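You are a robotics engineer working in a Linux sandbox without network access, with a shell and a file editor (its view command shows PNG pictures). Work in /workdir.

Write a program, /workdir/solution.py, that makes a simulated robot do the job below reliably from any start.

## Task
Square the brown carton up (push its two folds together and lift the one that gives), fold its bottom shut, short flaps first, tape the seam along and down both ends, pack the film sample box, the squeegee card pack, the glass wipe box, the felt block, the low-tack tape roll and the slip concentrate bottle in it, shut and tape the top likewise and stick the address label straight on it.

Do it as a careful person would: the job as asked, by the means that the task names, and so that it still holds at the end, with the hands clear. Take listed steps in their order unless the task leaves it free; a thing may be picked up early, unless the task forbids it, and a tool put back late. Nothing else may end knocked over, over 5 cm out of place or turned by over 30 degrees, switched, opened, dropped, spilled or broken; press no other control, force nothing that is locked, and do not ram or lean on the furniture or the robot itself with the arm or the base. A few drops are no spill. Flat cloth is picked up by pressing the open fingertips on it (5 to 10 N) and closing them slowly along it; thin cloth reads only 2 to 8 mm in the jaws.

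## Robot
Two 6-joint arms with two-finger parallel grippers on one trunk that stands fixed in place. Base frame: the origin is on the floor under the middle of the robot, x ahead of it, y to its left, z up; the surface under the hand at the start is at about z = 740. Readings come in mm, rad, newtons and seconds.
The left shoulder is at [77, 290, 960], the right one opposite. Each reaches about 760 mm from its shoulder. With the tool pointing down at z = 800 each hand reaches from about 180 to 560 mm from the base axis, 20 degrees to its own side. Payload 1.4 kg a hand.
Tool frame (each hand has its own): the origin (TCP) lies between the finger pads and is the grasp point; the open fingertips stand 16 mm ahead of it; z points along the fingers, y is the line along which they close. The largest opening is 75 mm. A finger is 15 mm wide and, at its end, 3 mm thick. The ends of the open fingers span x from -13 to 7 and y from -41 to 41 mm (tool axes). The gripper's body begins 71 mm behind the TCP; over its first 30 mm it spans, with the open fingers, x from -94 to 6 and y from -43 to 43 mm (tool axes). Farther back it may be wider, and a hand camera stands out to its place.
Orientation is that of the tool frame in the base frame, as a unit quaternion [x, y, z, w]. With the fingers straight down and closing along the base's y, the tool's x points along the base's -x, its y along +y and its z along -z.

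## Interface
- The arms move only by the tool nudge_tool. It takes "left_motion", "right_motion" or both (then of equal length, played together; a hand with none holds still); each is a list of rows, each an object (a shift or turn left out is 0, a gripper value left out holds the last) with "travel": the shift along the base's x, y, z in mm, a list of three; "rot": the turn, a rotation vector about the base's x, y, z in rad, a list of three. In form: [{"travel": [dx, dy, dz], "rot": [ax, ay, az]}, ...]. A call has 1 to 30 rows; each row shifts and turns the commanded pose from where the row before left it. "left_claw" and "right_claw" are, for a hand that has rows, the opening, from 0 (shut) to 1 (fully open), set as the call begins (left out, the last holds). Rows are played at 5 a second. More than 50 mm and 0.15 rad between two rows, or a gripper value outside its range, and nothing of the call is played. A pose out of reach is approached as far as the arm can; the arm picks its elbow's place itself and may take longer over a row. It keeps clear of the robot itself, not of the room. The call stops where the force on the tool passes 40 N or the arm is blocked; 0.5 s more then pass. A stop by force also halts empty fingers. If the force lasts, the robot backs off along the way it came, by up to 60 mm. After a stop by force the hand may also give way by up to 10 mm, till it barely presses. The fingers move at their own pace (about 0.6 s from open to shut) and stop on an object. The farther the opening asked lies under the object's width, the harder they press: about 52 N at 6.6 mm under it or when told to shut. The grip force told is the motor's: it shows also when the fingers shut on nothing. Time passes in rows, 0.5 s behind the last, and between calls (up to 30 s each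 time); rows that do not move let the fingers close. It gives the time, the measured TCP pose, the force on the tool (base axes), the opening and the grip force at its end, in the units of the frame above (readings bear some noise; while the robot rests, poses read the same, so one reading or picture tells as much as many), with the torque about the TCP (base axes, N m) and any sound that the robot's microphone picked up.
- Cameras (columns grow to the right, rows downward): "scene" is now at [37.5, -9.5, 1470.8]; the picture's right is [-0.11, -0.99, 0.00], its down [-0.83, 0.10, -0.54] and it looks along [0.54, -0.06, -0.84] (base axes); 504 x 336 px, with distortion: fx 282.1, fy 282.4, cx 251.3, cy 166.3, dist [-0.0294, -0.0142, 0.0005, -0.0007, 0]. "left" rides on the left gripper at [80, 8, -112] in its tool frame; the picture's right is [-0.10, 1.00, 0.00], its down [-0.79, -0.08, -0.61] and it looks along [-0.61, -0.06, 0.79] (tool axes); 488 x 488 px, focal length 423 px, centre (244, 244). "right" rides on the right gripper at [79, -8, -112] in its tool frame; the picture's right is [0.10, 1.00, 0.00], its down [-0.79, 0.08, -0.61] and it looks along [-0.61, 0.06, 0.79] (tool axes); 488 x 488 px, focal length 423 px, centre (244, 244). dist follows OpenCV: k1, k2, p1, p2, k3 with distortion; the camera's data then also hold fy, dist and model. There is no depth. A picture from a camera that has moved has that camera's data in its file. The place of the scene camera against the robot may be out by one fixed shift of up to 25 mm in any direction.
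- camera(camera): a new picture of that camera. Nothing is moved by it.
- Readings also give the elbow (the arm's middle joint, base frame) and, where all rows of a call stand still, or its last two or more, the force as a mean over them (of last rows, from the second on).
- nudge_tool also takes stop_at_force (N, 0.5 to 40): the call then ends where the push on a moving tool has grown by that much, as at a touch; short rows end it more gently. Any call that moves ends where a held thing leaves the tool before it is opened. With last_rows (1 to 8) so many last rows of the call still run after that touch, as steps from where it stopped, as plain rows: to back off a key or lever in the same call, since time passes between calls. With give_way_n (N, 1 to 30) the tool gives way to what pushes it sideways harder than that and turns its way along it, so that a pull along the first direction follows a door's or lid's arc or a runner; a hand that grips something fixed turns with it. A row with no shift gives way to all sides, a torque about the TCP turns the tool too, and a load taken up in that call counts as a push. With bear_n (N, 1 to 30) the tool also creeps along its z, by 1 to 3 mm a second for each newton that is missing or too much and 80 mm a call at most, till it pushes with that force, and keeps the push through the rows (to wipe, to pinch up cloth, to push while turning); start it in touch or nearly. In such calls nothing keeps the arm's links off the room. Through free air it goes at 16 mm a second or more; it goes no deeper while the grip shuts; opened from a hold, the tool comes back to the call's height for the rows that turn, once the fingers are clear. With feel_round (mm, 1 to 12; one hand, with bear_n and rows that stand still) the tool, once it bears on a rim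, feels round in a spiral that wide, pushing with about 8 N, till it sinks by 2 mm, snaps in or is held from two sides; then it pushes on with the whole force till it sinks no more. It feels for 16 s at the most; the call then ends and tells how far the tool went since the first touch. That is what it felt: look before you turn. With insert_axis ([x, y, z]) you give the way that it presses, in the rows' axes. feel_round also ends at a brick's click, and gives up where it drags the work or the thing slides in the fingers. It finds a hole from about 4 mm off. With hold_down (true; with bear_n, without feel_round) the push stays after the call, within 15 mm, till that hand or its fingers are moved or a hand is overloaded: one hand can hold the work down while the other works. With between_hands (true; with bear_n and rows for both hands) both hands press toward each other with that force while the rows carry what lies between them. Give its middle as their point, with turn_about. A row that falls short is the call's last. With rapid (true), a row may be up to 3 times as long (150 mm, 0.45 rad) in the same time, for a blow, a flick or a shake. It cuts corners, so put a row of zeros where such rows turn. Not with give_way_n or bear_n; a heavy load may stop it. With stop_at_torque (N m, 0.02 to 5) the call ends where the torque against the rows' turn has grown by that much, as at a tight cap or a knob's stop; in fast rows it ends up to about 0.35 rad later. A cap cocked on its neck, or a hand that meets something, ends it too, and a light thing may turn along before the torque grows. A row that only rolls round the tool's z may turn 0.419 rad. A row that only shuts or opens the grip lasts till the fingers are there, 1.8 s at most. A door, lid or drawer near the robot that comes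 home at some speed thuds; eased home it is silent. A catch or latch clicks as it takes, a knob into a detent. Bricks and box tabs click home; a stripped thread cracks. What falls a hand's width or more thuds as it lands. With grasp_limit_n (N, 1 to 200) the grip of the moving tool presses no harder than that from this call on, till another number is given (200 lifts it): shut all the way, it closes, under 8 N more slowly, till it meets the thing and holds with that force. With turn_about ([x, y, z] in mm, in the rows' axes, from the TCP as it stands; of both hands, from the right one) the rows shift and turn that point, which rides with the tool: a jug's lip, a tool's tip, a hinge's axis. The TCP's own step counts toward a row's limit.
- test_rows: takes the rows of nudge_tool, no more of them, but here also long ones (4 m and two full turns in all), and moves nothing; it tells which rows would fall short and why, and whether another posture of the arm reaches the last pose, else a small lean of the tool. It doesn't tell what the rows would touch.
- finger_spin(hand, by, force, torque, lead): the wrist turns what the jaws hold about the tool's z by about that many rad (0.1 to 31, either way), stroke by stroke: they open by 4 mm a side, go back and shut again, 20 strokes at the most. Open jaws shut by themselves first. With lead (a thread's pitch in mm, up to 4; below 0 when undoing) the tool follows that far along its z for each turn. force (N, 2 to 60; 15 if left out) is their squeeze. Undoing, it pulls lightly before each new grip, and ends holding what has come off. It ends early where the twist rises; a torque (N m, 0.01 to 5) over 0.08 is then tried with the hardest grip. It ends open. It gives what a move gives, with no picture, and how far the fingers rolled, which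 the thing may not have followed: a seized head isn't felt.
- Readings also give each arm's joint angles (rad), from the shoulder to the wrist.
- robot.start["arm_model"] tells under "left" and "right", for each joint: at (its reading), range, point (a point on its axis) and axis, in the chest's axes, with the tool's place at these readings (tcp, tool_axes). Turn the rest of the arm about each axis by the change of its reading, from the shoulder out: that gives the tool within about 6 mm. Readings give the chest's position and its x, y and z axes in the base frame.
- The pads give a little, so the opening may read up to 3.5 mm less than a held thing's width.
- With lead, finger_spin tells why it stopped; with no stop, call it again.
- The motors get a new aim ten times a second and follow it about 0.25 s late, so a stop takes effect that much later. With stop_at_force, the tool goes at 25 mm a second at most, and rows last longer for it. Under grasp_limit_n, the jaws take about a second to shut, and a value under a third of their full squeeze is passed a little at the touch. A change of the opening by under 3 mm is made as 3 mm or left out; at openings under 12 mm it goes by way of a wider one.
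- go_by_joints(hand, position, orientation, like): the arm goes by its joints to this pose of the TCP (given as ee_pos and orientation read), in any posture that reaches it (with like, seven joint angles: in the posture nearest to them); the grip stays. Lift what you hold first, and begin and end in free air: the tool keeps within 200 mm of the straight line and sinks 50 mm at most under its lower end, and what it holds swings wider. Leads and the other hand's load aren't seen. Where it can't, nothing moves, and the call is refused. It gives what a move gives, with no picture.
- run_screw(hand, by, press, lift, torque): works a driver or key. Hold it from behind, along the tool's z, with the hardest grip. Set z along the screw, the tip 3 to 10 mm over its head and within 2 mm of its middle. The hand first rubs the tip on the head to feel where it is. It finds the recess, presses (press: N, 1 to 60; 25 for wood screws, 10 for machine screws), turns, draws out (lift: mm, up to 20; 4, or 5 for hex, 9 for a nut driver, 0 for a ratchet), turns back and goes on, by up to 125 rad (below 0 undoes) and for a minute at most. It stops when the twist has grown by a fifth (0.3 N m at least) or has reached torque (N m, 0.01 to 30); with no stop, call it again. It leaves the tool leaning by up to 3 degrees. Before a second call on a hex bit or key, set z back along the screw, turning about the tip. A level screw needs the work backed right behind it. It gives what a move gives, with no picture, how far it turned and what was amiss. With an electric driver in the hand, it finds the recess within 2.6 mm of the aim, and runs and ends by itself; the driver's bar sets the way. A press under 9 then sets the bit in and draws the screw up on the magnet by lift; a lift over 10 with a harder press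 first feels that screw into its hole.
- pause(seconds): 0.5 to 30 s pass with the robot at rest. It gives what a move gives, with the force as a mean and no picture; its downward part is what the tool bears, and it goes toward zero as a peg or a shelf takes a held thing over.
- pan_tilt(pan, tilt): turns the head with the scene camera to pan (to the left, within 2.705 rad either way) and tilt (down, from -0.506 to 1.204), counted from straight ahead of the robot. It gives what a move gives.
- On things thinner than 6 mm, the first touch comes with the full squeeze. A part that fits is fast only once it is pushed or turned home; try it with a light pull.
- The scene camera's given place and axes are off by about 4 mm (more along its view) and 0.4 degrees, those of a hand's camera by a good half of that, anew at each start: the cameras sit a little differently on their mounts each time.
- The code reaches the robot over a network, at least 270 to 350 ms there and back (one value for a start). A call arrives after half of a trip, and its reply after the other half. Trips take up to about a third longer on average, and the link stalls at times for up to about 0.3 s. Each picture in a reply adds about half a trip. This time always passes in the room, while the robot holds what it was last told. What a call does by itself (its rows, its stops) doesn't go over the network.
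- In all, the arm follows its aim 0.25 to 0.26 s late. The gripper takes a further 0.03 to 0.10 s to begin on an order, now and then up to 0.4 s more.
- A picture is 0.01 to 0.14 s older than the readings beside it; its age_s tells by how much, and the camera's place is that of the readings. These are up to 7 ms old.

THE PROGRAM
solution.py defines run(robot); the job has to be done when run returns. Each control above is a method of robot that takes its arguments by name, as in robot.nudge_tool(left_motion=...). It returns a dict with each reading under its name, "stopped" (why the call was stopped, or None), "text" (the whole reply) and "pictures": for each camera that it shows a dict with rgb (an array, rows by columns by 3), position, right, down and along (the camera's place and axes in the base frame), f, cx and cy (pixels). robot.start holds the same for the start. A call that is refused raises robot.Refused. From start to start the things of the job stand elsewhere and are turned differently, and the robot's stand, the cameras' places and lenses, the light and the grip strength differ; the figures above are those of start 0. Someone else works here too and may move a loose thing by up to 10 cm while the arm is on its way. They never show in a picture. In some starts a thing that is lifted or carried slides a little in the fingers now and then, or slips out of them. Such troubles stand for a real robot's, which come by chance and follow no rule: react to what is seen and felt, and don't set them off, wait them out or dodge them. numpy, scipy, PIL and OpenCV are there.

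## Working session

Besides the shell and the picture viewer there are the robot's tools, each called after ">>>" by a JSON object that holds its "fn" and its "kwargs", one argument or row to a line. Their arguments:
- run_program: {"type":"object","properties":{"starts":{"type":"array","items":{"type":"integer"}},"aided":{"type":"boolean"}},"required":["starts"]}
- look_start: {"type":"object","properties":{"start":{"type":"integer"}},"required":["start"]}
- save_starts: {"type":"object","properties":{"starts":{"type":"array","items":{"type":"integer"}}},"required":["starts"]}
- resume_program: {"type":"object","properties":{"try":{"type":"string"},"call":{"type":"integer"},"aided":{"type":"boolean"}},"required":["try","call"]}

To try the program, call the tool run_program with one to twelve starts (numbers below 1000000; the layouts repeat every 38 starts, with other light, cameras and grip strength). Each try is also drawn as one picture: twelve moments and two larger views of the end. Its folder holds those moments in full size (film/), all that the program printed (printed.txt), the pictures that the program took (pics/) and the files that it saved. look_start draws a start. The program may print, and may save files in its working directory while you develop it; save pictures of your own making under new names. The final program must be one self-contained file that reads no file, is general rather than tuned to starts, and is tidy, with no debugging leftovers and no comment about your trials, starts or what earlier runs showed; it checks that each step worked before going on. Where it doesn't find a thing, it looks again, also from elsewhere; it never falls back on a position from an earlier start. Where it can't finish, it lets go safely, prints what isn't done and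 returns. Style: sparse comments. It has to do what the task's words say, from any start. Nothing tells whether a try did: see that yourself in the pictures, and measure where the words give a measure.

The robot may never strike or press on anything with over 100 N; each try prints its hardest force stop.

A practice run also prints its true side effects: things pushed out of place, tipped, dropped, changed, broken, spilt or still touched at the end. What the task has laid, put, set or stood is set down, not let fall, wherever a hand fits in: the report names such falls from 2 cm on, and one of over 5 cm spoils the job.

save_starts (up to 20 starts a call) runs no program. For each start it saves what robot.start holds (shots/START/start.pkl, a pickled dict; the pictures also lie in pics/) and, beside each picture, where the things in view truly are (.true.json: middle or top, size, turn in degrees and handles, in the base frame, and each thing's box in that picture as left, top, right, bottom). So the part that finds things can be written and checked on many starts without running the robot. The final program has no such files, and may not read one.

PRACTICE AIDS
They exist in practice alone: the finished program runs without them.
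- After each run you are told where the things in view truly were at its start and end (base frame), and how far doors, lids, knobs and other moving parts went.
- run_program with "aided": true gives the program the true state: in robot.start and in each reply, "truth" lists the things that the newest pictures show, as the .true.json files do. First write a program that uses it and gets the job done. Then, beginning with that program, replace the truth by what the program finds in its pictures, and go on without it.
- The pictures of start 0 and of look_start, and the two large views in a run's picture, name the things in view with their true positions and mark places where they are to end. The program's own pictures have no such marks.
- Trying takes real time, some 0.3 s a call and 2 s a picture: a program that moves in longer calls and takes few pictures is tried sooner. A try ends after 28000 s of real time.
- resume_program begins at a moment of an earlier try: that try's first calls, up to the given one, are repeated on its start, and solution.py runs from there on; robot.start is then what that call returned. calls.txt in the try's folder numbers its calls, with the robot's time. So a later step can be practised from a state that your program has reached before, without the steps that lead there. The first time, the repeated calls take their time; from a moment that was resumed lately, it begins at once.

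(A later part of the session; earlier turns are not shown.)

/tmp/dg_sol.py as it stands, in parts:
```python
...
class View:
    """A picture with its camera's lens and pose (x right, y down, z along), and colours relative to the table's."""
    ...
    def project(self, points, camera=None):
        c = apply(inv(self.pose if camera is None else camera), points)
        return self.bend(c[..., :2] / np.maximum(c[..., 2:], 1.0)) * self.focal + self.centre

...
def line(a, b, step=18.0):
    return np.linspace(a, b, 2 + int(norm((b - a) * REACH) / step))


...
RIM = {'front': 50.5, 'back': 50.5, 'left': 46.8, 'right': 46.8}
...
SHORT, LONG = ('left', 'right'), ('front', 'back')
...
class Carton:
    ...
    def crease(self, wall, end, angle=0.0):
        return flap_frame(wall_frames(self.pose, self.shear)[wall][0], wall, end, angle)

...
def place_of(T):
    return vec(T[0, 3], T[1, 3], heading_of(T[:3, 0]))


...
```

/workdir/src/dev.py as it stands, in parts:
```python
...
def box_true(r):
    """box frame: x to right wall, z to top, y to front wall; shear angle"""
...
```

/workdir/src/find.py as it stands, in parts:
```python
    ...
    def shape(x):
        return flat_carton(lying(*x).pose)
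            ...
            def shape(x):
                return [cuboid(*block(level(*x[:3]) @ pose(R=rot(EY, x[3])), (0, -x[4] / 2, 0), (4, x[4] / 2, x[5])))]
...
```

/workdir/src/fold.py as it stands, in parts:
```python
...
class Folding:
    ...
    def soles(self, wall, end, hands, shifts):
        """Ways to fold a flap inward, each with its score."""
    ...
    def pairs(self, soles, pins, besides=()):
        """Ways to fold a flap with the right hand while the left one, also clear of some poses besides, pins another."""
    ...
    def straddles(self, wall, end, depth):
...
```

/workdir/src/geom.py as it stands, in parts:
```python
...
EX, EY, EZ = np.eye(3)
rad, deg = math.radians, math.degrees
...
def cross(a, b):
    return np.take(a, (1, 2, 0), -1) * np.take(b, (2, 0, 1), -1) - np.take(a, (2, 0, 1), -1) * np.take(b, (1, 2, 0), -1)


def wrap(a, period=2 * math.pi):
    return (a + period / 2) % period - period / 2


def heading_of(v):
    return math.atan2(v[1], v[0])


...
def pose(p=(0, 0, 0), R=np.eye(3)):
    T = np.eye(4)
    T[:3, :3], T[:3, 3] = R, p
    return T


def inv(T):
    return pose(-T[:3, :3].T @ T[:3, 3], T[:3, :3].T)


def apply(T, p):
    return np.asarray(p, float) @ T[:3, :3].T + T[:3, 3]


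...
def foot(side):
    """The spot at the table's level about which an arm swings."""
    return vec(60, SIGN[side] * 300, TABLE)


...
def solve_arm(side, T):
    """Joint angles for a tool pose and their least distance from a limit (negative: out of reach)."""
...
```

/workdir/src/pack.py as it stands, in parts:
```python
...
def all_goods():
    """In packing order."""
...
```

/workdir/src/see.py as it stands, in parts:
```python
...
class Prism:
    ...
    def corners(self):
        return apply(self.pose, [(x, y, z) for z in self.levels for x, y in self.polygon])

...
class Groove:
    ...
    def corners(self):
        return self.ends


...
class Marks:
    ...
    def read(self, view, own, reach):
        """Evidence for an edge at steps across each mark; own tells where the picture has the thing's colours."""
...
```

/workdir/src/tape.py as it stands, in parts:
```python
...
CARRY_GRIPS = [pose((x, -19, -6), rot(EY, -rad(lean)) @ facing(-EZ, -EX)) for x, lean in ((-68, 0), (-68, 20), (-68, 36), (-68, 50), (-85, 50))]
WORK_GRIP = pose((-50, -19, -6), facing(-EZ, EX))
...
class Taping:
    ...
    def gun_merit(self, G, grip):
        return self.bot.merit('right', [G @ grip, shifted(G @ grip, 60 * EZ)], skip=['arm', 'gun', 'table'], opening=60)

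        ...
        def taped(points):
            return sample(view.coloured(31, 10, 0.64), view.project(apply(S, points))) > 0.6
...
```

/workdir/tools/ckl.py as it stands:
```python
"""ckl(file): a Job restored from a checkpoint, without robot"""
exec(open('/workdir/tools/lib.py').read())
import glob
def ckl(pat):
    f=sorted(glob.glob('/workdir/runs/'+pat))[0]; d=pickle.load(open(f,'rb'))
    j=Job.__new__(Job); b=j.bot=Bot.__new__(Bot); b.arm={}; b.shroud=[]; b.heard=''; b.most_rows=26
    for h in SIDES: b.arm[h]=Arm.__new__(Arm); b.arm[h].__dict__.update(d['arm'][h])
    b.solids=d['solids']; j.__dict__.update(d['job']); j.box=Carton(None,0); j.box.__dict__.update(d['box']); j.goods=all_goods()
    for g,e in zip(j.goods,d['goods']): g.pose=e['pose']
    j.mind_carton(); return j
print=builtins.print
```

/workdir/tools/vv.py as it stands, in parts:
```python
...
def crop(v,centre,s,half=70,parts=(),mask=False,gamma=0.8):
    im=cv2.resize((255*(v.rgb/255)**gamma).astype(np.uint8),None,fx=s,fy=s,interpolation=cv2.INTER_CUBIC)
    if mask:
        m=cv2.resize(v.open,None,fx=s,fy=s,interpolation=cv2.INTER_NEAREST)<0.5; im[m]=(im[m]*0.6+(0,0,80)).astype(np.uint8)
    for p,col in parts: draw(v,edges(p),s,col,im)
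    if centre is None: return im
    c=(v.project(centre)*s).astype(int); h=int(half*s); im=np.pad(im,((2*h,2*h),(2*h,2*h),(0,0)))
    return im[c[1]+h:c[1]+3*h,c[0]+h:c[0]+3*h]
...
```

```bash
cd /workdir; W=170 tools/lg 101_155 'CK shut bottom' 'xxxx' | grep -v 'press\|tips\|clasp' | tail -45; sed -n '/^class Taping/,/def seam_hold/p' src/tape.py | head -150
```

```text
survey v63 588s 0.90 0.97 106 at 486,-85,866 y-42 sh88 Fb48/? Bb47/? Lb90/? Rb91/?
 poster [736.15, 131.76, -0.05, 0.52, 422.46, 304.32]
 stock v63 glass 1.74 [682 335] 
 stock v63 low-t 1.84 [649 233] 
 stock v63 squee 1.79 [700 432] 
 stock v63 film 1.79 [468 477] 
 stock v63 felt 1.81 [545 431] 
 stock v63 slip 1.58 [449 313] 
survey v64 588s 0.84 0.97 78 at 486,-85,866 y-41 sh88 Fb90/? Bb90/? Lb90/? Rb90/?
 tape shown v64 True 0.04878048780487805 7
survey v65 588s 0.90 0.97 108 at 486,-85,866 y-42 sh88 Fb48/? Bb47/? Lb90/? Rb91/?
CK shut bottom 588s call +273
 best -205.34968169578175
fold and tape the bottom: found no way to reach the tape gun
CK trouble 588s call +273
survey v67 596s 0.91 0.97 108 at 486,-85,866 y-42 sh88 Fb48/? Bb47/? Lb90/? Rb91/?
 poster [736.14, 131.76, -0.05, 0.52, 422.45, 304.34]
 stock v67 glass 1.73 [682 334] 
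 stock v67 low-t 1.84 [649 233] 
 stock v67 squee 1.79 [700 432] 
 stock v67 film 1.79 [468 477] 
 stock v67 felt 1.81 [545 431] 
 stock v67 slip 1.57 [449 313] 
survey v68 596s 0.84 0.97 78 at 486,-85,866 y-41 sh88 Fb90/? Bb90/? Lb90/? Rb90/?
 tape shown v68 True 0.04878048780487805 7
survey v69 596s 0.91 0.97 108 at 486,-85,866 y-42 sh88 Fb48/? Bb47/? Lb90/? Rb91/?
CK shut bottom 596s call +280
 best -205.33462077457978
fold and tape the bottom: found no way to reach the tape gun
CK trouble 596s call +280
survey v71 605s 0.91 0.97 107 at 486,-85,866 y-42 sh88 Fb48/? Bb47/? Lb90/? Rb91/?
 poster [736.13, 131.74, -0.05, 0.52, 422.37, 304.33]
 stock v71 glass 1.73 [682 335] 
 stock v71 low-t 1.83 [649 233] 
 stock v71 squee 1.79 [700 432] 
 stock v71 film 1.79 [468 477] 
 stock v71 felt 1.81 [545 431] 
 stock v71 slip 1.59 [449 313] 
survey v72 605s 0.84 0.97 78 at 486,-85,866 y-41 sh88 Fb90/? Bb90/? Lb90/? Rb90/?
 tape shown v72 True 0.036585365853658534 7
survey v73 605s 0.90 0.97 107 at 486,-85,866 y-42 sh88 Fb48/? Bb47/? Lb90/? Rb91/?
CK shut bottom 605s call +287
 best -205.29909894787315
fold and tape the bottom: found no way to reach the tape gun
CK trouble 605s call +287
class Taping:
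    def gun_lies(self, G):
        self.gun, self.bot.solids['gun'] = G, gun_solids(G)

    def find_gun(self):
        before = place_of(self.gun)
        x = self.confirm('right', 'gun', lambda x: gun_shape(level(*x, GUN_LEVEL)), gun_colours, before, (6, 6, 0.05))
        if x is not None:
            self.gun_lies(level(*x, GUN_LEVEL))
        return x is not None and norm((x - before) * (1, 1, 100)) < 20

    def gun_merit(self, G, grip):
        return self.bot.merit('right', [G @ grip, shifted(G @ grip, 60 * EZ)], skip=['arm', 'gun', 'table'], opening=60)

    def see_grip(self, *spread):
        """Correct how the gun sits in the fingers: shifted along the tool's axes, and pivoted between the pads."""
        def grip(x):
            return self.gun_grip @ small((*x[:3], 0, x[3], 0))
        hand = self.bot.at('right')
        x = fit_hub(self.look('right'), lambda x: hand @ inv(grip(x)), vec(*spread))
        print('   grip v%d' % self.shots, x * (1, 1, 1, 57.3)) #DEV
        self.gun_grip = grip(x)

    def has_gun(self):
        return abs(self.bot.width('right') - 21.5) < 3

    def grip_gun(self, grip):
        """Take the gun by its handle; False if it was not where it should be."""
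        b, arm = self.bot, self.bot.arm['right']
        self.alone('right', shifted(self.gun @ grip, 60 * EZ), claw={'right': 60})
        b.settle('right')
        if not self.find_gun():
            return False
        b.move(right=shifted(self.gun @ grip, 30 * EZ), speed=80)
        b.move(right=self.gun @ grip, speed=80)
        b.settle('right', within=2, tries=1)
        b.move(claw={'right': 0}, rest=3)
        self.note('gun gripped w%.1f' % b.width('right')) #DEV
        self.gun_grip = WORK_GRIP
        if grip is WORK_GRIP:
            self.see_grip(8, 2, 5, 1e-3)
        if not self.has_gun() or norm(b.error('right')) > 10 or norm((self.gun_grip - WORK_GRIP)[:3, 3]) > 14:
            self.gun_lies(shifted(self.gun, self.gun[:3, 0] * (WORK_GRIP - self.gun_grip)[0, 3]))
            b.move(claw={'right': 60}, rest=2)
            b.move(right=shifted(self.gun @ grip, 60 * EZ))
            return False
        arm.grasp(4.3, apply(inv(grip), (20, 0, 0)), gun_balls(grip), 60)
        self.gun_home = self.gun if self.gun_home is None else self.gun_home
        del b.solids['gun']
        b.move(right=shifted(self.gun @ grip, 45 * EZ), speed=60)
        return True

    def lay_gun(self, G, grip):
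        b, arm = self.bot, self.bot.arm['right']
        b.travel(right=shifted(G @ grip, 45 * EZ), speed=160)
        b.move(right=shifted(G @ grip, 22 * EZ), speed=80)
        b.settle('right', within=2.5, tries=1)
        b.move(right=G @ grip, speed=40)
        arm.release()
        b.move(right=G @ grip, rest=1)
        b.move(claw={'right': 60}, rest=2)
        b.move(right=shifted(G @ grip, 60 * EZ), speed=120)
        self.gun_lies(G)

    def gun_spots(self, grip):
        """Places near the gun's own where it can be laid from a grip and taken the other way round."""
        others, roll = self.besides('gun'), apply(self.gun, ROLL)
        for turn, x, y in itertools.product(range(35, 96, 10), range(330, 571, 30), range(-640, -309, 30)):
            G = pose((x, y, GUN_LEVEL), rot(EZ, rad(turn))) @ pose(-ROLL)
            points = beads(gun_solids(G), 25)[:, :3]
            room = min(distances(points, others).min() - 25, self.on_table(points) + 15, 20)
            if room > -5 and min(solve_arm('right', G @ g)[1] for g in (grip, WORK_GRIP)) > 0:
                room = min(room, self.off_work(gun_solids(G)), self.gun_merit(G, grip), self.gun_merit(G, WORK_GRIP))
                yield room - 0.03 * (turn + norm((x + 50, y + 30) - roll[:2])), turn, x, y, G

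    def carry_grip(self, *places):
        """The most upright grip on the gun's handle that can be had at these places."""
        grips = [(min(self.gun_merit(G, grip) for G in places) - 3 * k, grip) for k, grip in enumerate(CARRY_GRIPS)]
        return self.choose(grips, 'reach the tape gun', -20)[0]

    def take_gun(self):
        """Get the gun into the hand ready for taping, turning it on the table first if need be."""
        for _ in range(8):
            grip = WORK_GRIP if self.gun_merit(self.gun, WORK_GRIP) > 0 else self.carry_grip(self.gun)
            spot = None if grip is WORK_GRIP else self.choose(self.gun_spots(grip), 'turn the tape gun', -16)[-1]
            if self.grip_gun(grip):
                if spot is None:
                    return
                self.lay_gun(spot, grip)
        raise Trouble('could not take the tape gun')

    def return_gun(self):
        for _ in range(5):
            if abs(twist(inv(self.gun_home) @ self.gun) * (1, 1, 1, 150, 150, 150)).max() < 15:
                return
            places = self.gun, self.gun_home
            grip = WORK_GRIP if min(self.gun_merit(G, WORK_GRIP) for G in places) > 15 else self.carry_grip(*places)
            if self.grip_gun(grip):
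                self.lay_gun(self.gun_home, grip)
                self.find_gun()
        raise Trouble('could not put the tape gun back')

    def seam(self, end):
        """Frame on the shut flaps: x along the seam from right to left, z up."""
        B = self.box.pose
        x = unit(B[:3, 0] * (1, 1, 0))
        x = x * np.sign(x @ (-0.4, 1, 0))
        return pose(apply(B, (0, 0, END[end] * (RIM['front'] + BOARD))), np.column_stack([x, cross(EZ, x), EZ]))

    def tape_path(self, S):
        marks = ((-165, -40, LEAN_IN), (-END_ROLL, -TAIL, LEAN_IN), (-END_ROLL, 0, LEAN_IN), (0, 12, 0),
                 (105, 12, LEAN_OUT - 12), (END_ROLL, 10, LEAN_OUT), (END_ROLL, -TAIL, LEAN_OUT), (END_ROLL + 30, -TAIL, LEAN_OUT - 20))
        return [gun_at(S, s, z, rad(lean)) @ self.gun_grip for s, z, lean in marks]

    def seam_hold(self, S, z, y=0.0):
```

```bash
cd /workdir; export OMP_NUM_THREADS=1; W=170 tools/lg 101_155 'CK stand it' 'CK trouble' | grep -v 'press\|tips\|clasp\|roll ' | tail -42; ls runs/101_start155/v0[45]*.pkl | tail -12 | xargs -n1 basename | tr '\n' ' '; grep -n "def take_stock" -A48 src/sight.py; grep -n "def seek" -A22 src/sight.py
```

```text
survey v38 292s 0.90 0.98 91 at 463,-87,866 y-42 sh82 Bb-4/?
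CK shut bottom 292s call +130
 choose fold a short bottom flap [0.9, 'right', 0, 200, 30]
survey v39 298s 0.91 0.98 76 at 463,-87,866 y-41 sh83 Bb-4/?
survey v40 319s 0.91 0.97 88 at 473,-93,866 y-45 sh87 Bb-6/? Rb56/?
CK shut bottom 319s call +142
 choose set the right bottom flap [-0.3, 'right', -30]
survey v41 324s 0.90 0.97 85 at 474,-93,866 y-45 sh87 Bb-6/? Rb56/?
 level 331s nobox | r e-11,-1,-21 F2,1,3 
 deep 333s nobox | r e-11,-2,3 F-2,-2,9 
 squeezed 335s nobox | r e-9,-2,3 F-1,-1,6 
survey v42 358s 0.91 0.98 92 at 468,-97,866 y-43 sh89 Bb-6/? Rb91/?
CK shut bottom 358s call +155
 choose fold a short bottom flap [2.8, 'right', 0, 160, 0]
survey v43 365s 0.89 0.99 47 at 468,-97,866 y-43 sh90 Bb-6/? Rb91/?
survey v44 392s 0.90 0.97 106 at 467,-92,866 y-41 sh87 Bb-6/? Lb54/? Rb91/?
CK shut bottom 392s call +169
 choose fold the long bottom flaps [7.7, -45, -20, 90, 32, -20, 55, -90]
survey v45 400s 0.82 0.94 58 at 467,-92,866 y-40 sh86 Bb-6/? Lb54/? Rb91/?
 pinned 407s nobox | l e-2,1,-3 F0,0,4 r e-3,-5,-7 F-13,-5,4 
survey v46 419s 0.74 0.98 41 at 465,-95,866 y-41 sh88 Fb90/? Bb-6/? Lb90/? Rb91/?
 choose fold the long bottom flaps [-0.5, -45, 160, 90, 85, 0, 55, 135]
 pinned 434s nobox | l e4,-3,4 F1,-2,16 r e-6,-3,-10 F-6,-2,9 
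survey v47 436s 0.79 0.96 57 at 461,-97,866 y-44 sh85 Fb90/? Bb-6/? Lb90/? Rb91/?
 choose fold the long bottom flaps [0.2, -15, 200, -90]
 rebase left [-1.6 2.5 5.9]
survey v48 484s 0.92 0.97 106 at 470,-88,866 y-48 sh88 Fb48/? Bb47/? Lb90/? Rb91/?
CK shut bottom 484s call +207
 choose move the carton [19.7]
survey v49 490s 0.88 0.98 101 at 470,-88,866 y-48 sh89 Fb48/? Bb47/? Lb90/? Rb91/?
survey v50 508s 0.84 0.97 89 at 487,-87,866 y-41 sh89 Fb48/? Bb47/? Lb90/? Rb91/?
 choose reach the tape gun [25.0]
 choose turn the tape gun [17.6, 45, 570, -400]
 confirm v51 0.82 0.97 [ 576. -349. 769.]
 gun gripped w21.8 524s nobox | l e-2,2,-4 F1,-1,-1 r e-3,0,-2 F0,0,-1 
 confirm v52 0.87 0.88 [ 560. -415. 769.]
 gun gripped w21.8 555s nobox | l e-3,2,-4 F1,-1,0 r e0,1,-3 F2,0,-2 
 grip v53 [ 2.5 -1.5 0.1 0. ]
CK gun bottom 557s call +250
 >> [560.7] stopped in row 9 (right hand): the held thing left the tool; the commanded pose is now the measured one
fold and tape the bottom: a thing slipped out of the right hand
CK trouble 561s call +251
v048.pkl v049.pkl v050.pkl v051.pkl v052.pkl v053.pkl v054.pkl v055.pkl v056.pkl v057.pkl v058.pkl v059.pkl 273:    def take_stock(self):
274-        """With the arms out of the way, find everything that lies on the table; gives the names of the things not seen."""
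275-        b = self.bot
276-        self.retire()
277-        view = self.look('scene')
278-        if self.box.shear < 2 * FLAT_SHEAR:
279-            self.find_flat()
280-            self.bounds = table_bounds(view)
281-        else:
282-            self.resurvey([self.box])
283-        b.solids['poster'] = spot_poster(view, self.bounds) or b.solids['poster']
284-        names = ['label'] * (not len(b.arm['right'].holds)) + ['gun'] * (not b.arm['right'].taken)
285-        return self.spot(view, names + [good.name for good in self.waiting() if good.name in b.solids or not b.arm['left'].taken])
286-
287-    def spot(self, view, names):
288-        """Find loose things in a view; gives the names of those that it does not show."""
289-        b, found = self.bot, {}
290-        view.open *= 1 - view.paint(corners_of(self.box.prisms() + [cuboid(*solid) for solid in b.solids['poster']]), 1)
291-        if 'label' in names:
292-            found['label'] = spot_label(view, view.worktop * over_table(view, self.bounds, LABEL_LEVEL), LABEL_LEVEL)
293-            if found['label'] is not None:
294-                self.label_lies(found['label'])
295-        if 'gun' in names:
296-            found['gun'] = spot_gun(view, over_table(view, self.bounds, GUN_LEVEL))
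297-            if found['gun'] is not None:
298-                self.gun_lies(found['gun'])
299-        view.open *= 1 - view.paint([cuboid(*solid).corners() for solid in b.solids.get('gun', [])], 1)
300-        for good in self.goods:
301-            if good.name in names:
302-                found[good.name] = spot_good(view, good, over_table(view, self.bounds, TABLE + good.size[2] / 2))
303-                self.stocked(good, found[good.name], view) #DEV
304-                if found[good.name] is not None:
305-                    self.place_good(good, found[good.name])
306-        return [name for name in names if found[name] is None]
307-
308-    def seek(self, name, near):
309-        """Look for a thing with the hands' cameras, all over the table if need be."""
310-        grid = [vec(self.bounds[0, 0] + x, y) for x in (110, 330) for y in range(-500, 501, 200)]
311-        for place in [near] + sorted(grid, key=lambda place: norm(place - near)):
312-            h = 'left' if place[1] > -60 else 'right'
313-            with contextlib.suppress(Trouble):
314-                self.retire()
315-                print('   seek', name, place) #DEV
316-                if not self.spot(self.vantage(h, [vec(*place, TABLE + 20)], distance=400), [name]):
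317-                    return
318-        raise Trouble('the %s is nowhere to be seen' % name)
308:    def seek(self, name, near):
309-        """Look for a thing with the hands' cameras, all over the table if need be."""
310-        grid = [vec(self.bounds[0, 0] + x, y) for x in (110, 330) for y in range(-500, 501, 200)]
311-        for place in [near] + sorted(grid, key=lambda place: norm(place - near)):
312-            h = 'left' if place[1] > -60 else 'right'
313-            with contextlib.suppress(Trouble):
314-                self.retire()
315-                print('   seek', name, place) #DEV
316-                if not self.spot(self.vantage(h, [vec(*place, TABLE + 20)], distance=400), [name]):
317-                    return
318-        raise Trouble('the %s is nowhere to be seen' % name)
```

View /workdir/runs/101_start155/film.png

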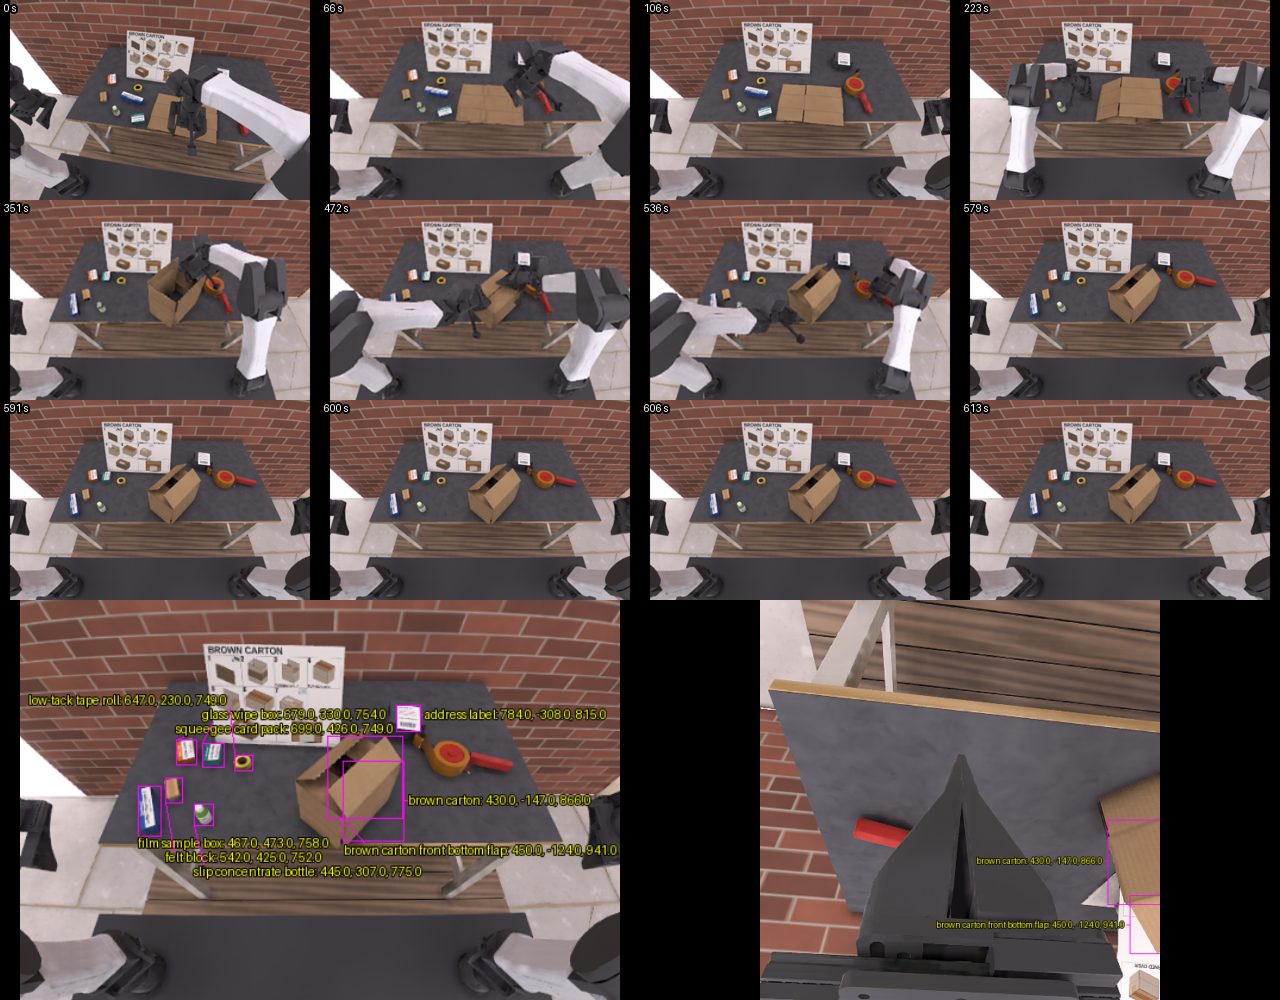

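```bash
cd /workdir; export OMP_NUM_THREADS=1; sed -n '1,/^class Taping/p' src/tape.py; cat > /tmp/a.py <<'E'
exec(open('/workdir/tools/ckl.py').read())
j=ckl('101_start155/ck_57*trouble*'); b=j.bot
print(place_of(j.gun)*(1,1,57.3), place_of(j.gun_home)*(1,1,57.3), j.bounds)
for g in [WORK_GRIP]+list(CARRY_GRIPS):
    T=j.gun@g; print(T[:3,3].round(), solve_arm('right',T), j.gun_merit(j.gun,g))
for run,pat in (('101_start167','ck_1177*'),('101_start170','ck_1164*'),('101_start173','ck_3374*')):
    j=ckl(run+'/'+pat); b=j.bot; box=j.box; end='top'; j.attempt=0
    near, far = sorted(SHORT, key=lambda w: -box.crease(w, end)[1, 3])
    first, second = sorted(LONG, key=lambda w: box.crease(w, end)[0, 3])
    print(run, place_of(box.pose)*(1,1,57.3), {k[0]:round(deg(a)) for k,a in box.flaps.items() if k[1]=='top'})
    print(' straddle near', sorted([(round(o[0],1),o[1],o[2]) for o in j.straddles(near,end,30)])[-4:])
    box.flaps[near,end]=rad(84)
    pins=list(j.pins(far,end,first)); print(' pins far', sorted([(round(o[0],1),*o[1:5]) for o in pins])[-4:])
    for sh in ((-15,-45,-70),(15,45,70)):
        so=list(j.soles(first,end,['right'],sh))
        print(' pairs',sh, sorted([(round(o[0],1),*o[1:8]) for o in j.pairs(so,pins)])[-3:])
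E
python3 /tmp/a.py
```

```text
# ---------------------------------------------------------------- taping

ROLL, ROLLER, ROLLER_RADIUS, HUB_RADIUS = vec(38, 9, 0), vec(142, -50, -1), 12.0, 38.0
GUN_LEVEL = TABLE + 29
GUN_SOLIDS = [((-16, -45, -29), (92, 63, 29)), ((-153, -30, -15), (-16, -8, 15)), ((85, -63, -29), (154, -15, 25))]
GUN_BALLS = np.array([(38 + 30 * math.cos(a), 9 + 30 * math.sin(a), 0, 30) for a in np.arange(6) * math.pi / 3]
                     + [(x, -19, 0, 17) for x in (-140, -110, -80, -50, -25)]
                     + [(x, y, z, 15) for x, y in ((140, -48), (112, -42), (85, -40)) for z in (-14, 12)])
CARRY_GRIPS = [pose((x, -19, -6), rot(EY, -rad(lean)) @ facing(-EZ, -EX)) for x, lean in ((-68, 0), (-68, 20), (-68, 36), (-68, 50), (-85, 50))]
WORK_GRIP = pose((-50, -19, -6), facing(-EZ, EX))
END_ROLL, TAIL, LEAN_IN, LEAN_OUT = LENGTH / 2 + BOARD + ROLLER_RADIUS, 51.0, -20.0, 44.0


def gun_at(S, s, z, lean):
    """The gun with its roller's axis at (s, z) over the seam S and its handle leant forward by lean."""
    x, y = vec(-math.sin(lean), 0, -math.cos(lean)), vec(-math.cos(lean), 0, math.sin(lean))
    return S @ pointed((s, 0, z), np.column_stack([x, y, cross(x, y)]), ROLLER)


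def gun_balls(grip):
    return placed(inv(grip), GUN_BALLS)


def gun_solids(G):
    return [block(G, *corners) for corners in GUN_SOLIDS]


def fit_hub(view, gun, spread):
    """The numbers x for which the pose gun(x) puts the rim of the red hub where the holding hand's camera shows it."""
    tape = ndimage.binary_opening(view.coloured(31, 13, 0.25)[:300] > 0.5, np.ones((9, 3)))
    columns = np.arange(20, 340, 5)
    rows = tape[:, columns].argmax(0)
    rays = view.rays(np.c_[columns, rows - 0.5][rows > 8])

    def off(x):
        G = inv(gun(x))
        eye, d = apply(G, view.pose[:3, 3]), rays @ G[:3, :3].T
        return np.r_[(np.linalg.norm((eye + d * (24 - eye[2]) / d[:, 2:] - ROLL)[:, :2], axis=1) - HUB_RADIUS) / 0.3, x / spread]
    x = least_squares(off, np.zeros(len(spread)), loss='soft_l1', x_scale=spread).x
    return x * ((abs(off(x)[:len(rays)]) < 2).sum() > 20)


class Taping:
[ 649.4 -462.1   71.9] [ 559.9 -355.5    7.5] [[ 374. -696.]
 [1094.  604.]]
[ 652. -516.  763.] (array([-0.4,  1.5,  0.2,  1.4,  1.6,  1.5]), -0.9832208779127168) -208.48093676444776
[ 646. -533.  763.] (array([-0.3,  1.5,  0.2,  1.4,  1.6, -1.6]), -0.9533285965315733) -205.3751884909752
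[ 646. -533.  763.] (array([-0.4,  1.5,  0.2,  1.4,  1.2, -1.7]), -0.9987942936488984) -210.49755714653776
[ 646. -533.  763.] (array([-0.5,  1.5,  0.2,  1.5,  1. , -1.8]), -1.1013862719524519) -219.84325823363054
[ 646. -533.  763.] (array([-0.5,  1.5,  0.2,  1.6,  0.7, -1.9]), -1.251742705725782) -233.00579864249357
[ 641. -549.  763.] (array([-0.6,  1.5,  0.2,  1.6,  0.7, -1.9]), -1.3080547685506603) -238.6019390703863
101_start167 [399.7 -86.5 -47.5] {'front': -4, 'back': 0, 'left': 49, 'right': 73}
 straddle near [(3.3, 'right', 15), (4.1, 'left', -20), (5.3, 'left', 20), (5.3, 'right', 20)]
 pins far [(11.6, 20, -20, 30, -90), (12.9, 32, -20, 30, 225), (14.1, 32, -20, 30, -90), (14.4, 20, -20, 30, 225)]
 pairs (-15, -45, -70) [(np.float64(-4.3), -70, 20, -90, 20, 0, 55, -90), (-4.2, -70, 20, -90, 32, 0, 55, -90), (-4.1, -70, 20, -90, 32, -20, 55, -90)]
 pairs (15, 45, 70) [(-5.5, 70, -20, 60, 32, 0, 30, 180), (np.float64(-5.5), 70, 20, -60, 32, 0, 30, 180), (np.float64(-5.1), 70, -20, 60, 32, -20, 30, 225)]
101_start170 [445.6 -46.2 -29.6] {'front': -2, 'back': 1, 'left': 50, 'right': 71}
 straddle near [(3.9, 'right', 15), (4.8, 'left', 20), (4.8, 'right', 20), (5.6, 'left', -20)]
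 pins far [(11.2, 32, 20, 45, 180), (11.7, 32, -20, 30, 225), (13.0, 32, -20, 30, -90), (13.4, 20, -20, 30, 225)]
 pairs (-15, -45, -70) [(np.float64(1.4), -70, 0, -90, 32, 20, 45, 180), (np.float64(1.5), -70, 0, -90, 32, -20, 45, -90), (np.float64(1.5), -70, 0, -90, 32, 0, 45, -90)]
 pairs (15, 45, 70) [(-2.6, 70, 0, -60, 32, 0, 30, 180), (np.float64(-2.5), 15, -20, 90, 32, 0, 30, 180), (-2.0, 45, 0, -60, 32, 0, 30, 180)]
101_start173 [429.  -75.1 -43.3] {'front': -5, 'back': -3, 'left': 50, 'right': 77}
 straddle near [(4.6, 'left', 10), (4.6, 'left', 20), (4.6, 'right', 10), (4.6, 'right', 20)]
 pins far [(11.3, 20, 0, 45, 180), (12.4, 32, 0, 30, -90), (15.3, 20, -20, 30, -90), (15.8, 32, -20, 30, -90)]
 pairs (-15, -45, -70) [(np.float64(1.4), -70, 0, -90, 32, 0, 45, -90), (np.float64(1.4), -70, 0, -90, 32, 20, 45, 180), (np.float64(1.5), -70, 0, -90, 32, -20, 45, -90)]
 pairs (15, 45, 70) [(np.float64(-5.6), 70, -20, 60, 20, -20, 30, 225), (-5.5, 70, -20, 60, 32, 0, 45, 180), (-5.4, 70, -20, 60, 32, -20, 30, 225)]
```

```bash
cd /workdir; export OMP_NUM_THREADS=1; cat > /tmp/b.py <<'E'
exec(open('/workdir/tools/ckl.py').read())
import re,os
G=[g.name for g in all_goods()]
rows={0:[],1:[]}
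for run in sorted(glob.glob('/workdir/runs/09[0-9]_start*')+glob.glob('/workdir/runs/100_start*')+glob.glob('/workdir/runs/08[0-9]_start*')):
    if not os.path.exists(run+'/log.txt'): continue
    L=open(run+'/log.txt').read()
    a=re.findall(r'survey v(\d+)[^\n]*\nCK slip conc',L); c=re.findall(r'CK move it to be taped[^\n]*\nsurvey v(\d+)',L)
    if not a or not c: continue
    for k,n in ((1,c[0]),):
        d=pickle.load(open(run+'/v%03d.pkl'%int(n),'rb')); T=d['truth']
        B,th=box_true({'truth':list(T.values())})
        if B is None: continue
        x=B[:3,0]*np.sign(B[:3,0]@(B[:3,3]-foot('left'))); K=pose(apply(B,(0,0,-RIM['left'])),np.column_stack([x,cross(EZ,x),EZ]))
        r=[np.r_[apply(inv(K),T[g]['centre']), deg(wrap(rad(T[g]['yaw'])-heading_of(x),math.pi))] if g in T else np.full(4,np.nan) for g in G]
        rows[k].append(r); print(run[-11:], ' | '.join('%4.0f %3.0f %2.0f %3.0f'%tuple(v) for v in r))
R=np.array(rows[1]); print(np.nanmedian(R,0)); print(np.nanstd(R,0))
E
python3 /tmp/b.py
```

```text
81_start103   72  34 15  -4 |   80 -32 11  29 |  -16  24  9  -2 |  -26 -31 19   1 |   -2 -29 49   1 |   12  21 52 -52
81_start106   71  35 15  -5 |   71 -31 11  24 |  -17  23  9   1 |  -31 -29 19   2 |    0 -25 49   1 |    4  25 52  53
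81_start117   69  34 15  -3 |   79 -33 11  70 |  -14  21  9   1 |  -27 -29 20   2 |   -0 -28 49   1 |    6  22 52 -89
081_start70   74  33 15  -2 |   77 -34 11 -77 |  -16  24  9  -1 |  -27 -31 19  -1 |   -1 -26 49  -1 |    4  22 52  87
081_start75   69  36 15  -4 |   75 -30 11 -88 |  -19  23  9  -1 |  -31 -30 19   0 |   -5 -26 49  -1 |    5  19 52 -45
081_start76   72  34 16  -1 |   75 -34 12 -73 |  -17  22 10  -1 |  -27 -30 20   1 |   -5 -28 50  -0 |    5  20 53  54
081_start83   70  34 16  -4 |   79 -33 12  73 |  -17  19 10   0 |  -26 -33 20   1 |   -4 -32 50   0 |    4  18 53  -1
081_start97   68  35 15  -7 |   73 -31 11  60 |  -18  21  9   0 |  -28 -31 19   1 |   -3 -29 49   0 |    3  23 52 -54
100_start77   74  33 16  -4 |   76 -31 12  52 |  -19  21 10   0 |  -31 -31 20   1 |   -2 -32 50   0 |    9  18 53 -38
100_start78   71  34 15  -3 |   76 -32 11  61 |  -17  19  9   1 |  -29 -31 19   0 |   -0 -30 49   0 |    2  20 52  38
100_start80   72  32 15  -4 |   73 -32 11  17 |  -17  22  9  -1 |  -29 -28 19   1 |   -0 -26 49  -1 |    7  20 52 -11
100_start81   70  34 15  -3 |   77 -34 11  14 |  -18  20  9  -1 |  -28 -32 19  -1 |   -3 -29 49  -1 |    5  18 52 -48
100_start82   72  34 15  -4 |   76 -30 11 -32 |  -15  22  9  -0 |  -29 -30 19   1 |    0 -26 49  -0 |    7  23 52  -9
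100_start84   70  34 15  -1 |   80 -35 11 -43 |  -15  22  9  -1 |  -25 -31 19  -1 |    2 -30 49  -1 |    8  22 52  17
100_start85   71  36 15  -6 |   78 -32 11  31 |  -17  19  9  -1 |  -25 -31 19   0 |   -3 -30 49   0 |    8  20 52 -21
100_start86   71  36 15  -6 |   73 -31 11 -68 |  -22  22  9   1 |  -33 -31 19   1 |    1 -28 49   0 |    7  22 52   8
100_start88   69  35 15  -3 |   74 -30 11  62 |  -15  21  9   0 |  -25 -31 19   1 |   -3 -30 49   1 |    5  20 52 -60
100_start89   73  35 15  -3 |   74 -29 11  49 |  -18  21  9  -1 |  -28 -29 19  -0 |   -3 -28 49  -0 |    9  20 52  -5
100_start90   70  34 15  -8 |   76 -32 11 -51 |  -19  21  9   0 |  -27 -29 19   0 |   -3 -27 49  -1 |    3  21 52  -7
[[ 70.6  34.2  15.5  -3.6]
 [ 75.6 -32.2  11.5  23.8]
 [-17.2  21.4   9.5  -0.4]
 [-27.5 -30.6  19.5   0.6]
 [ -2.1 -28.3  49.5   0. ]
 [  5.4  20.3  52.5  -9.4]]
[[ 1.6  1.   0.1  1.7]
 [ 2.6  1.6  0.1 55.1]
 [ 1.9  1.4  0.1  0.9]
 [ 2.2  1.2  0.2  0.8]
 [ 1.9  1.9  0.1  0.6]
 [ 2.4  1.8  0.1 44.1]]
```

```bash
cd /workdir; export OMP_NUM_THREADS=1; cat > /tmp/c.py <<'E'
exec(open('/workdir/tools/ckl.py').read())
exec(open('/workdir/tools/vv.py').read().split("if __name__")[0]) if False else None
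from PIL import Image, ImageDraw
def view(run,n):
    d=pickle.load(open('/workdir/runs/%s/v%03d.pkl'%(run,n),'rb')); v=View.__new__(View); v.__dict__.update({k:d[k] for k in ('pose','focal','centre','dist')}); v.rgb=d['rgb']; return v,d
slots=[(70.6,34,0),(75.6,-32,0),(-17,21,0),(-27.5,-30.6,0),(-2,-28,36),(5,20,18)]
ims=[]
for run,n,m in (('101_start173',107,108),('101_start173',109,110),('100_start90',0,0),('101_start173',100,101),('101_start173',81,82),('101_start173',95,96)):
    if not n:
        import re
        n=int(re.findall(r'CK move it to be taped[^\n]*\nsurvey v(\d+)',open('/workdir/runs/'+run+'/log.txt').read())[0]); m=n+1
    v,d=view(run,n); B=view(run,m)[1]['box']['pose']
    x=B[:3,0]*np.sign(B[:3,0]@(B[:3,3]-foot('left'))); K=pose(apply(B,(0,0,-RIM['left'])),np.column_stack([x,cross(EZ,x),EZ]))
    c=v.project(B[:3,3]+(0,0,20)).astype(int); s=6
    im=Image.fromarray(v.rgb).crop((c[0]-45,c[1]-40,c[0]+45,c[1]+40)).resize((90*s,80*s),Image.BICUBIC); D=ImageDraw.Draw(im)
    for g,sl in zip(all_goods(),slots):
        p=g.shape(K@pose(sl))[-1]; P=(v.project(p.corners())+0.5-(c-(45,40)))*s; k=len(P)//2
        D.line([tuple(a) for a in P[k:]]+[tuple(P[k])],fill=(255,0,255))
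    D.text((3,3),'%s %d %s'%(run,n,d['name']),fill=(255,255,0)); ims.append(im)
o=Image.new('RGB',(540*3,960))
for i,im in enumerate(ims): o.paste(im,(540*(i%3),480*(i//3)))
o.save('/workdir/v/a.png')
E
python3 /tmp/c.py
```

```text
(no output)
```

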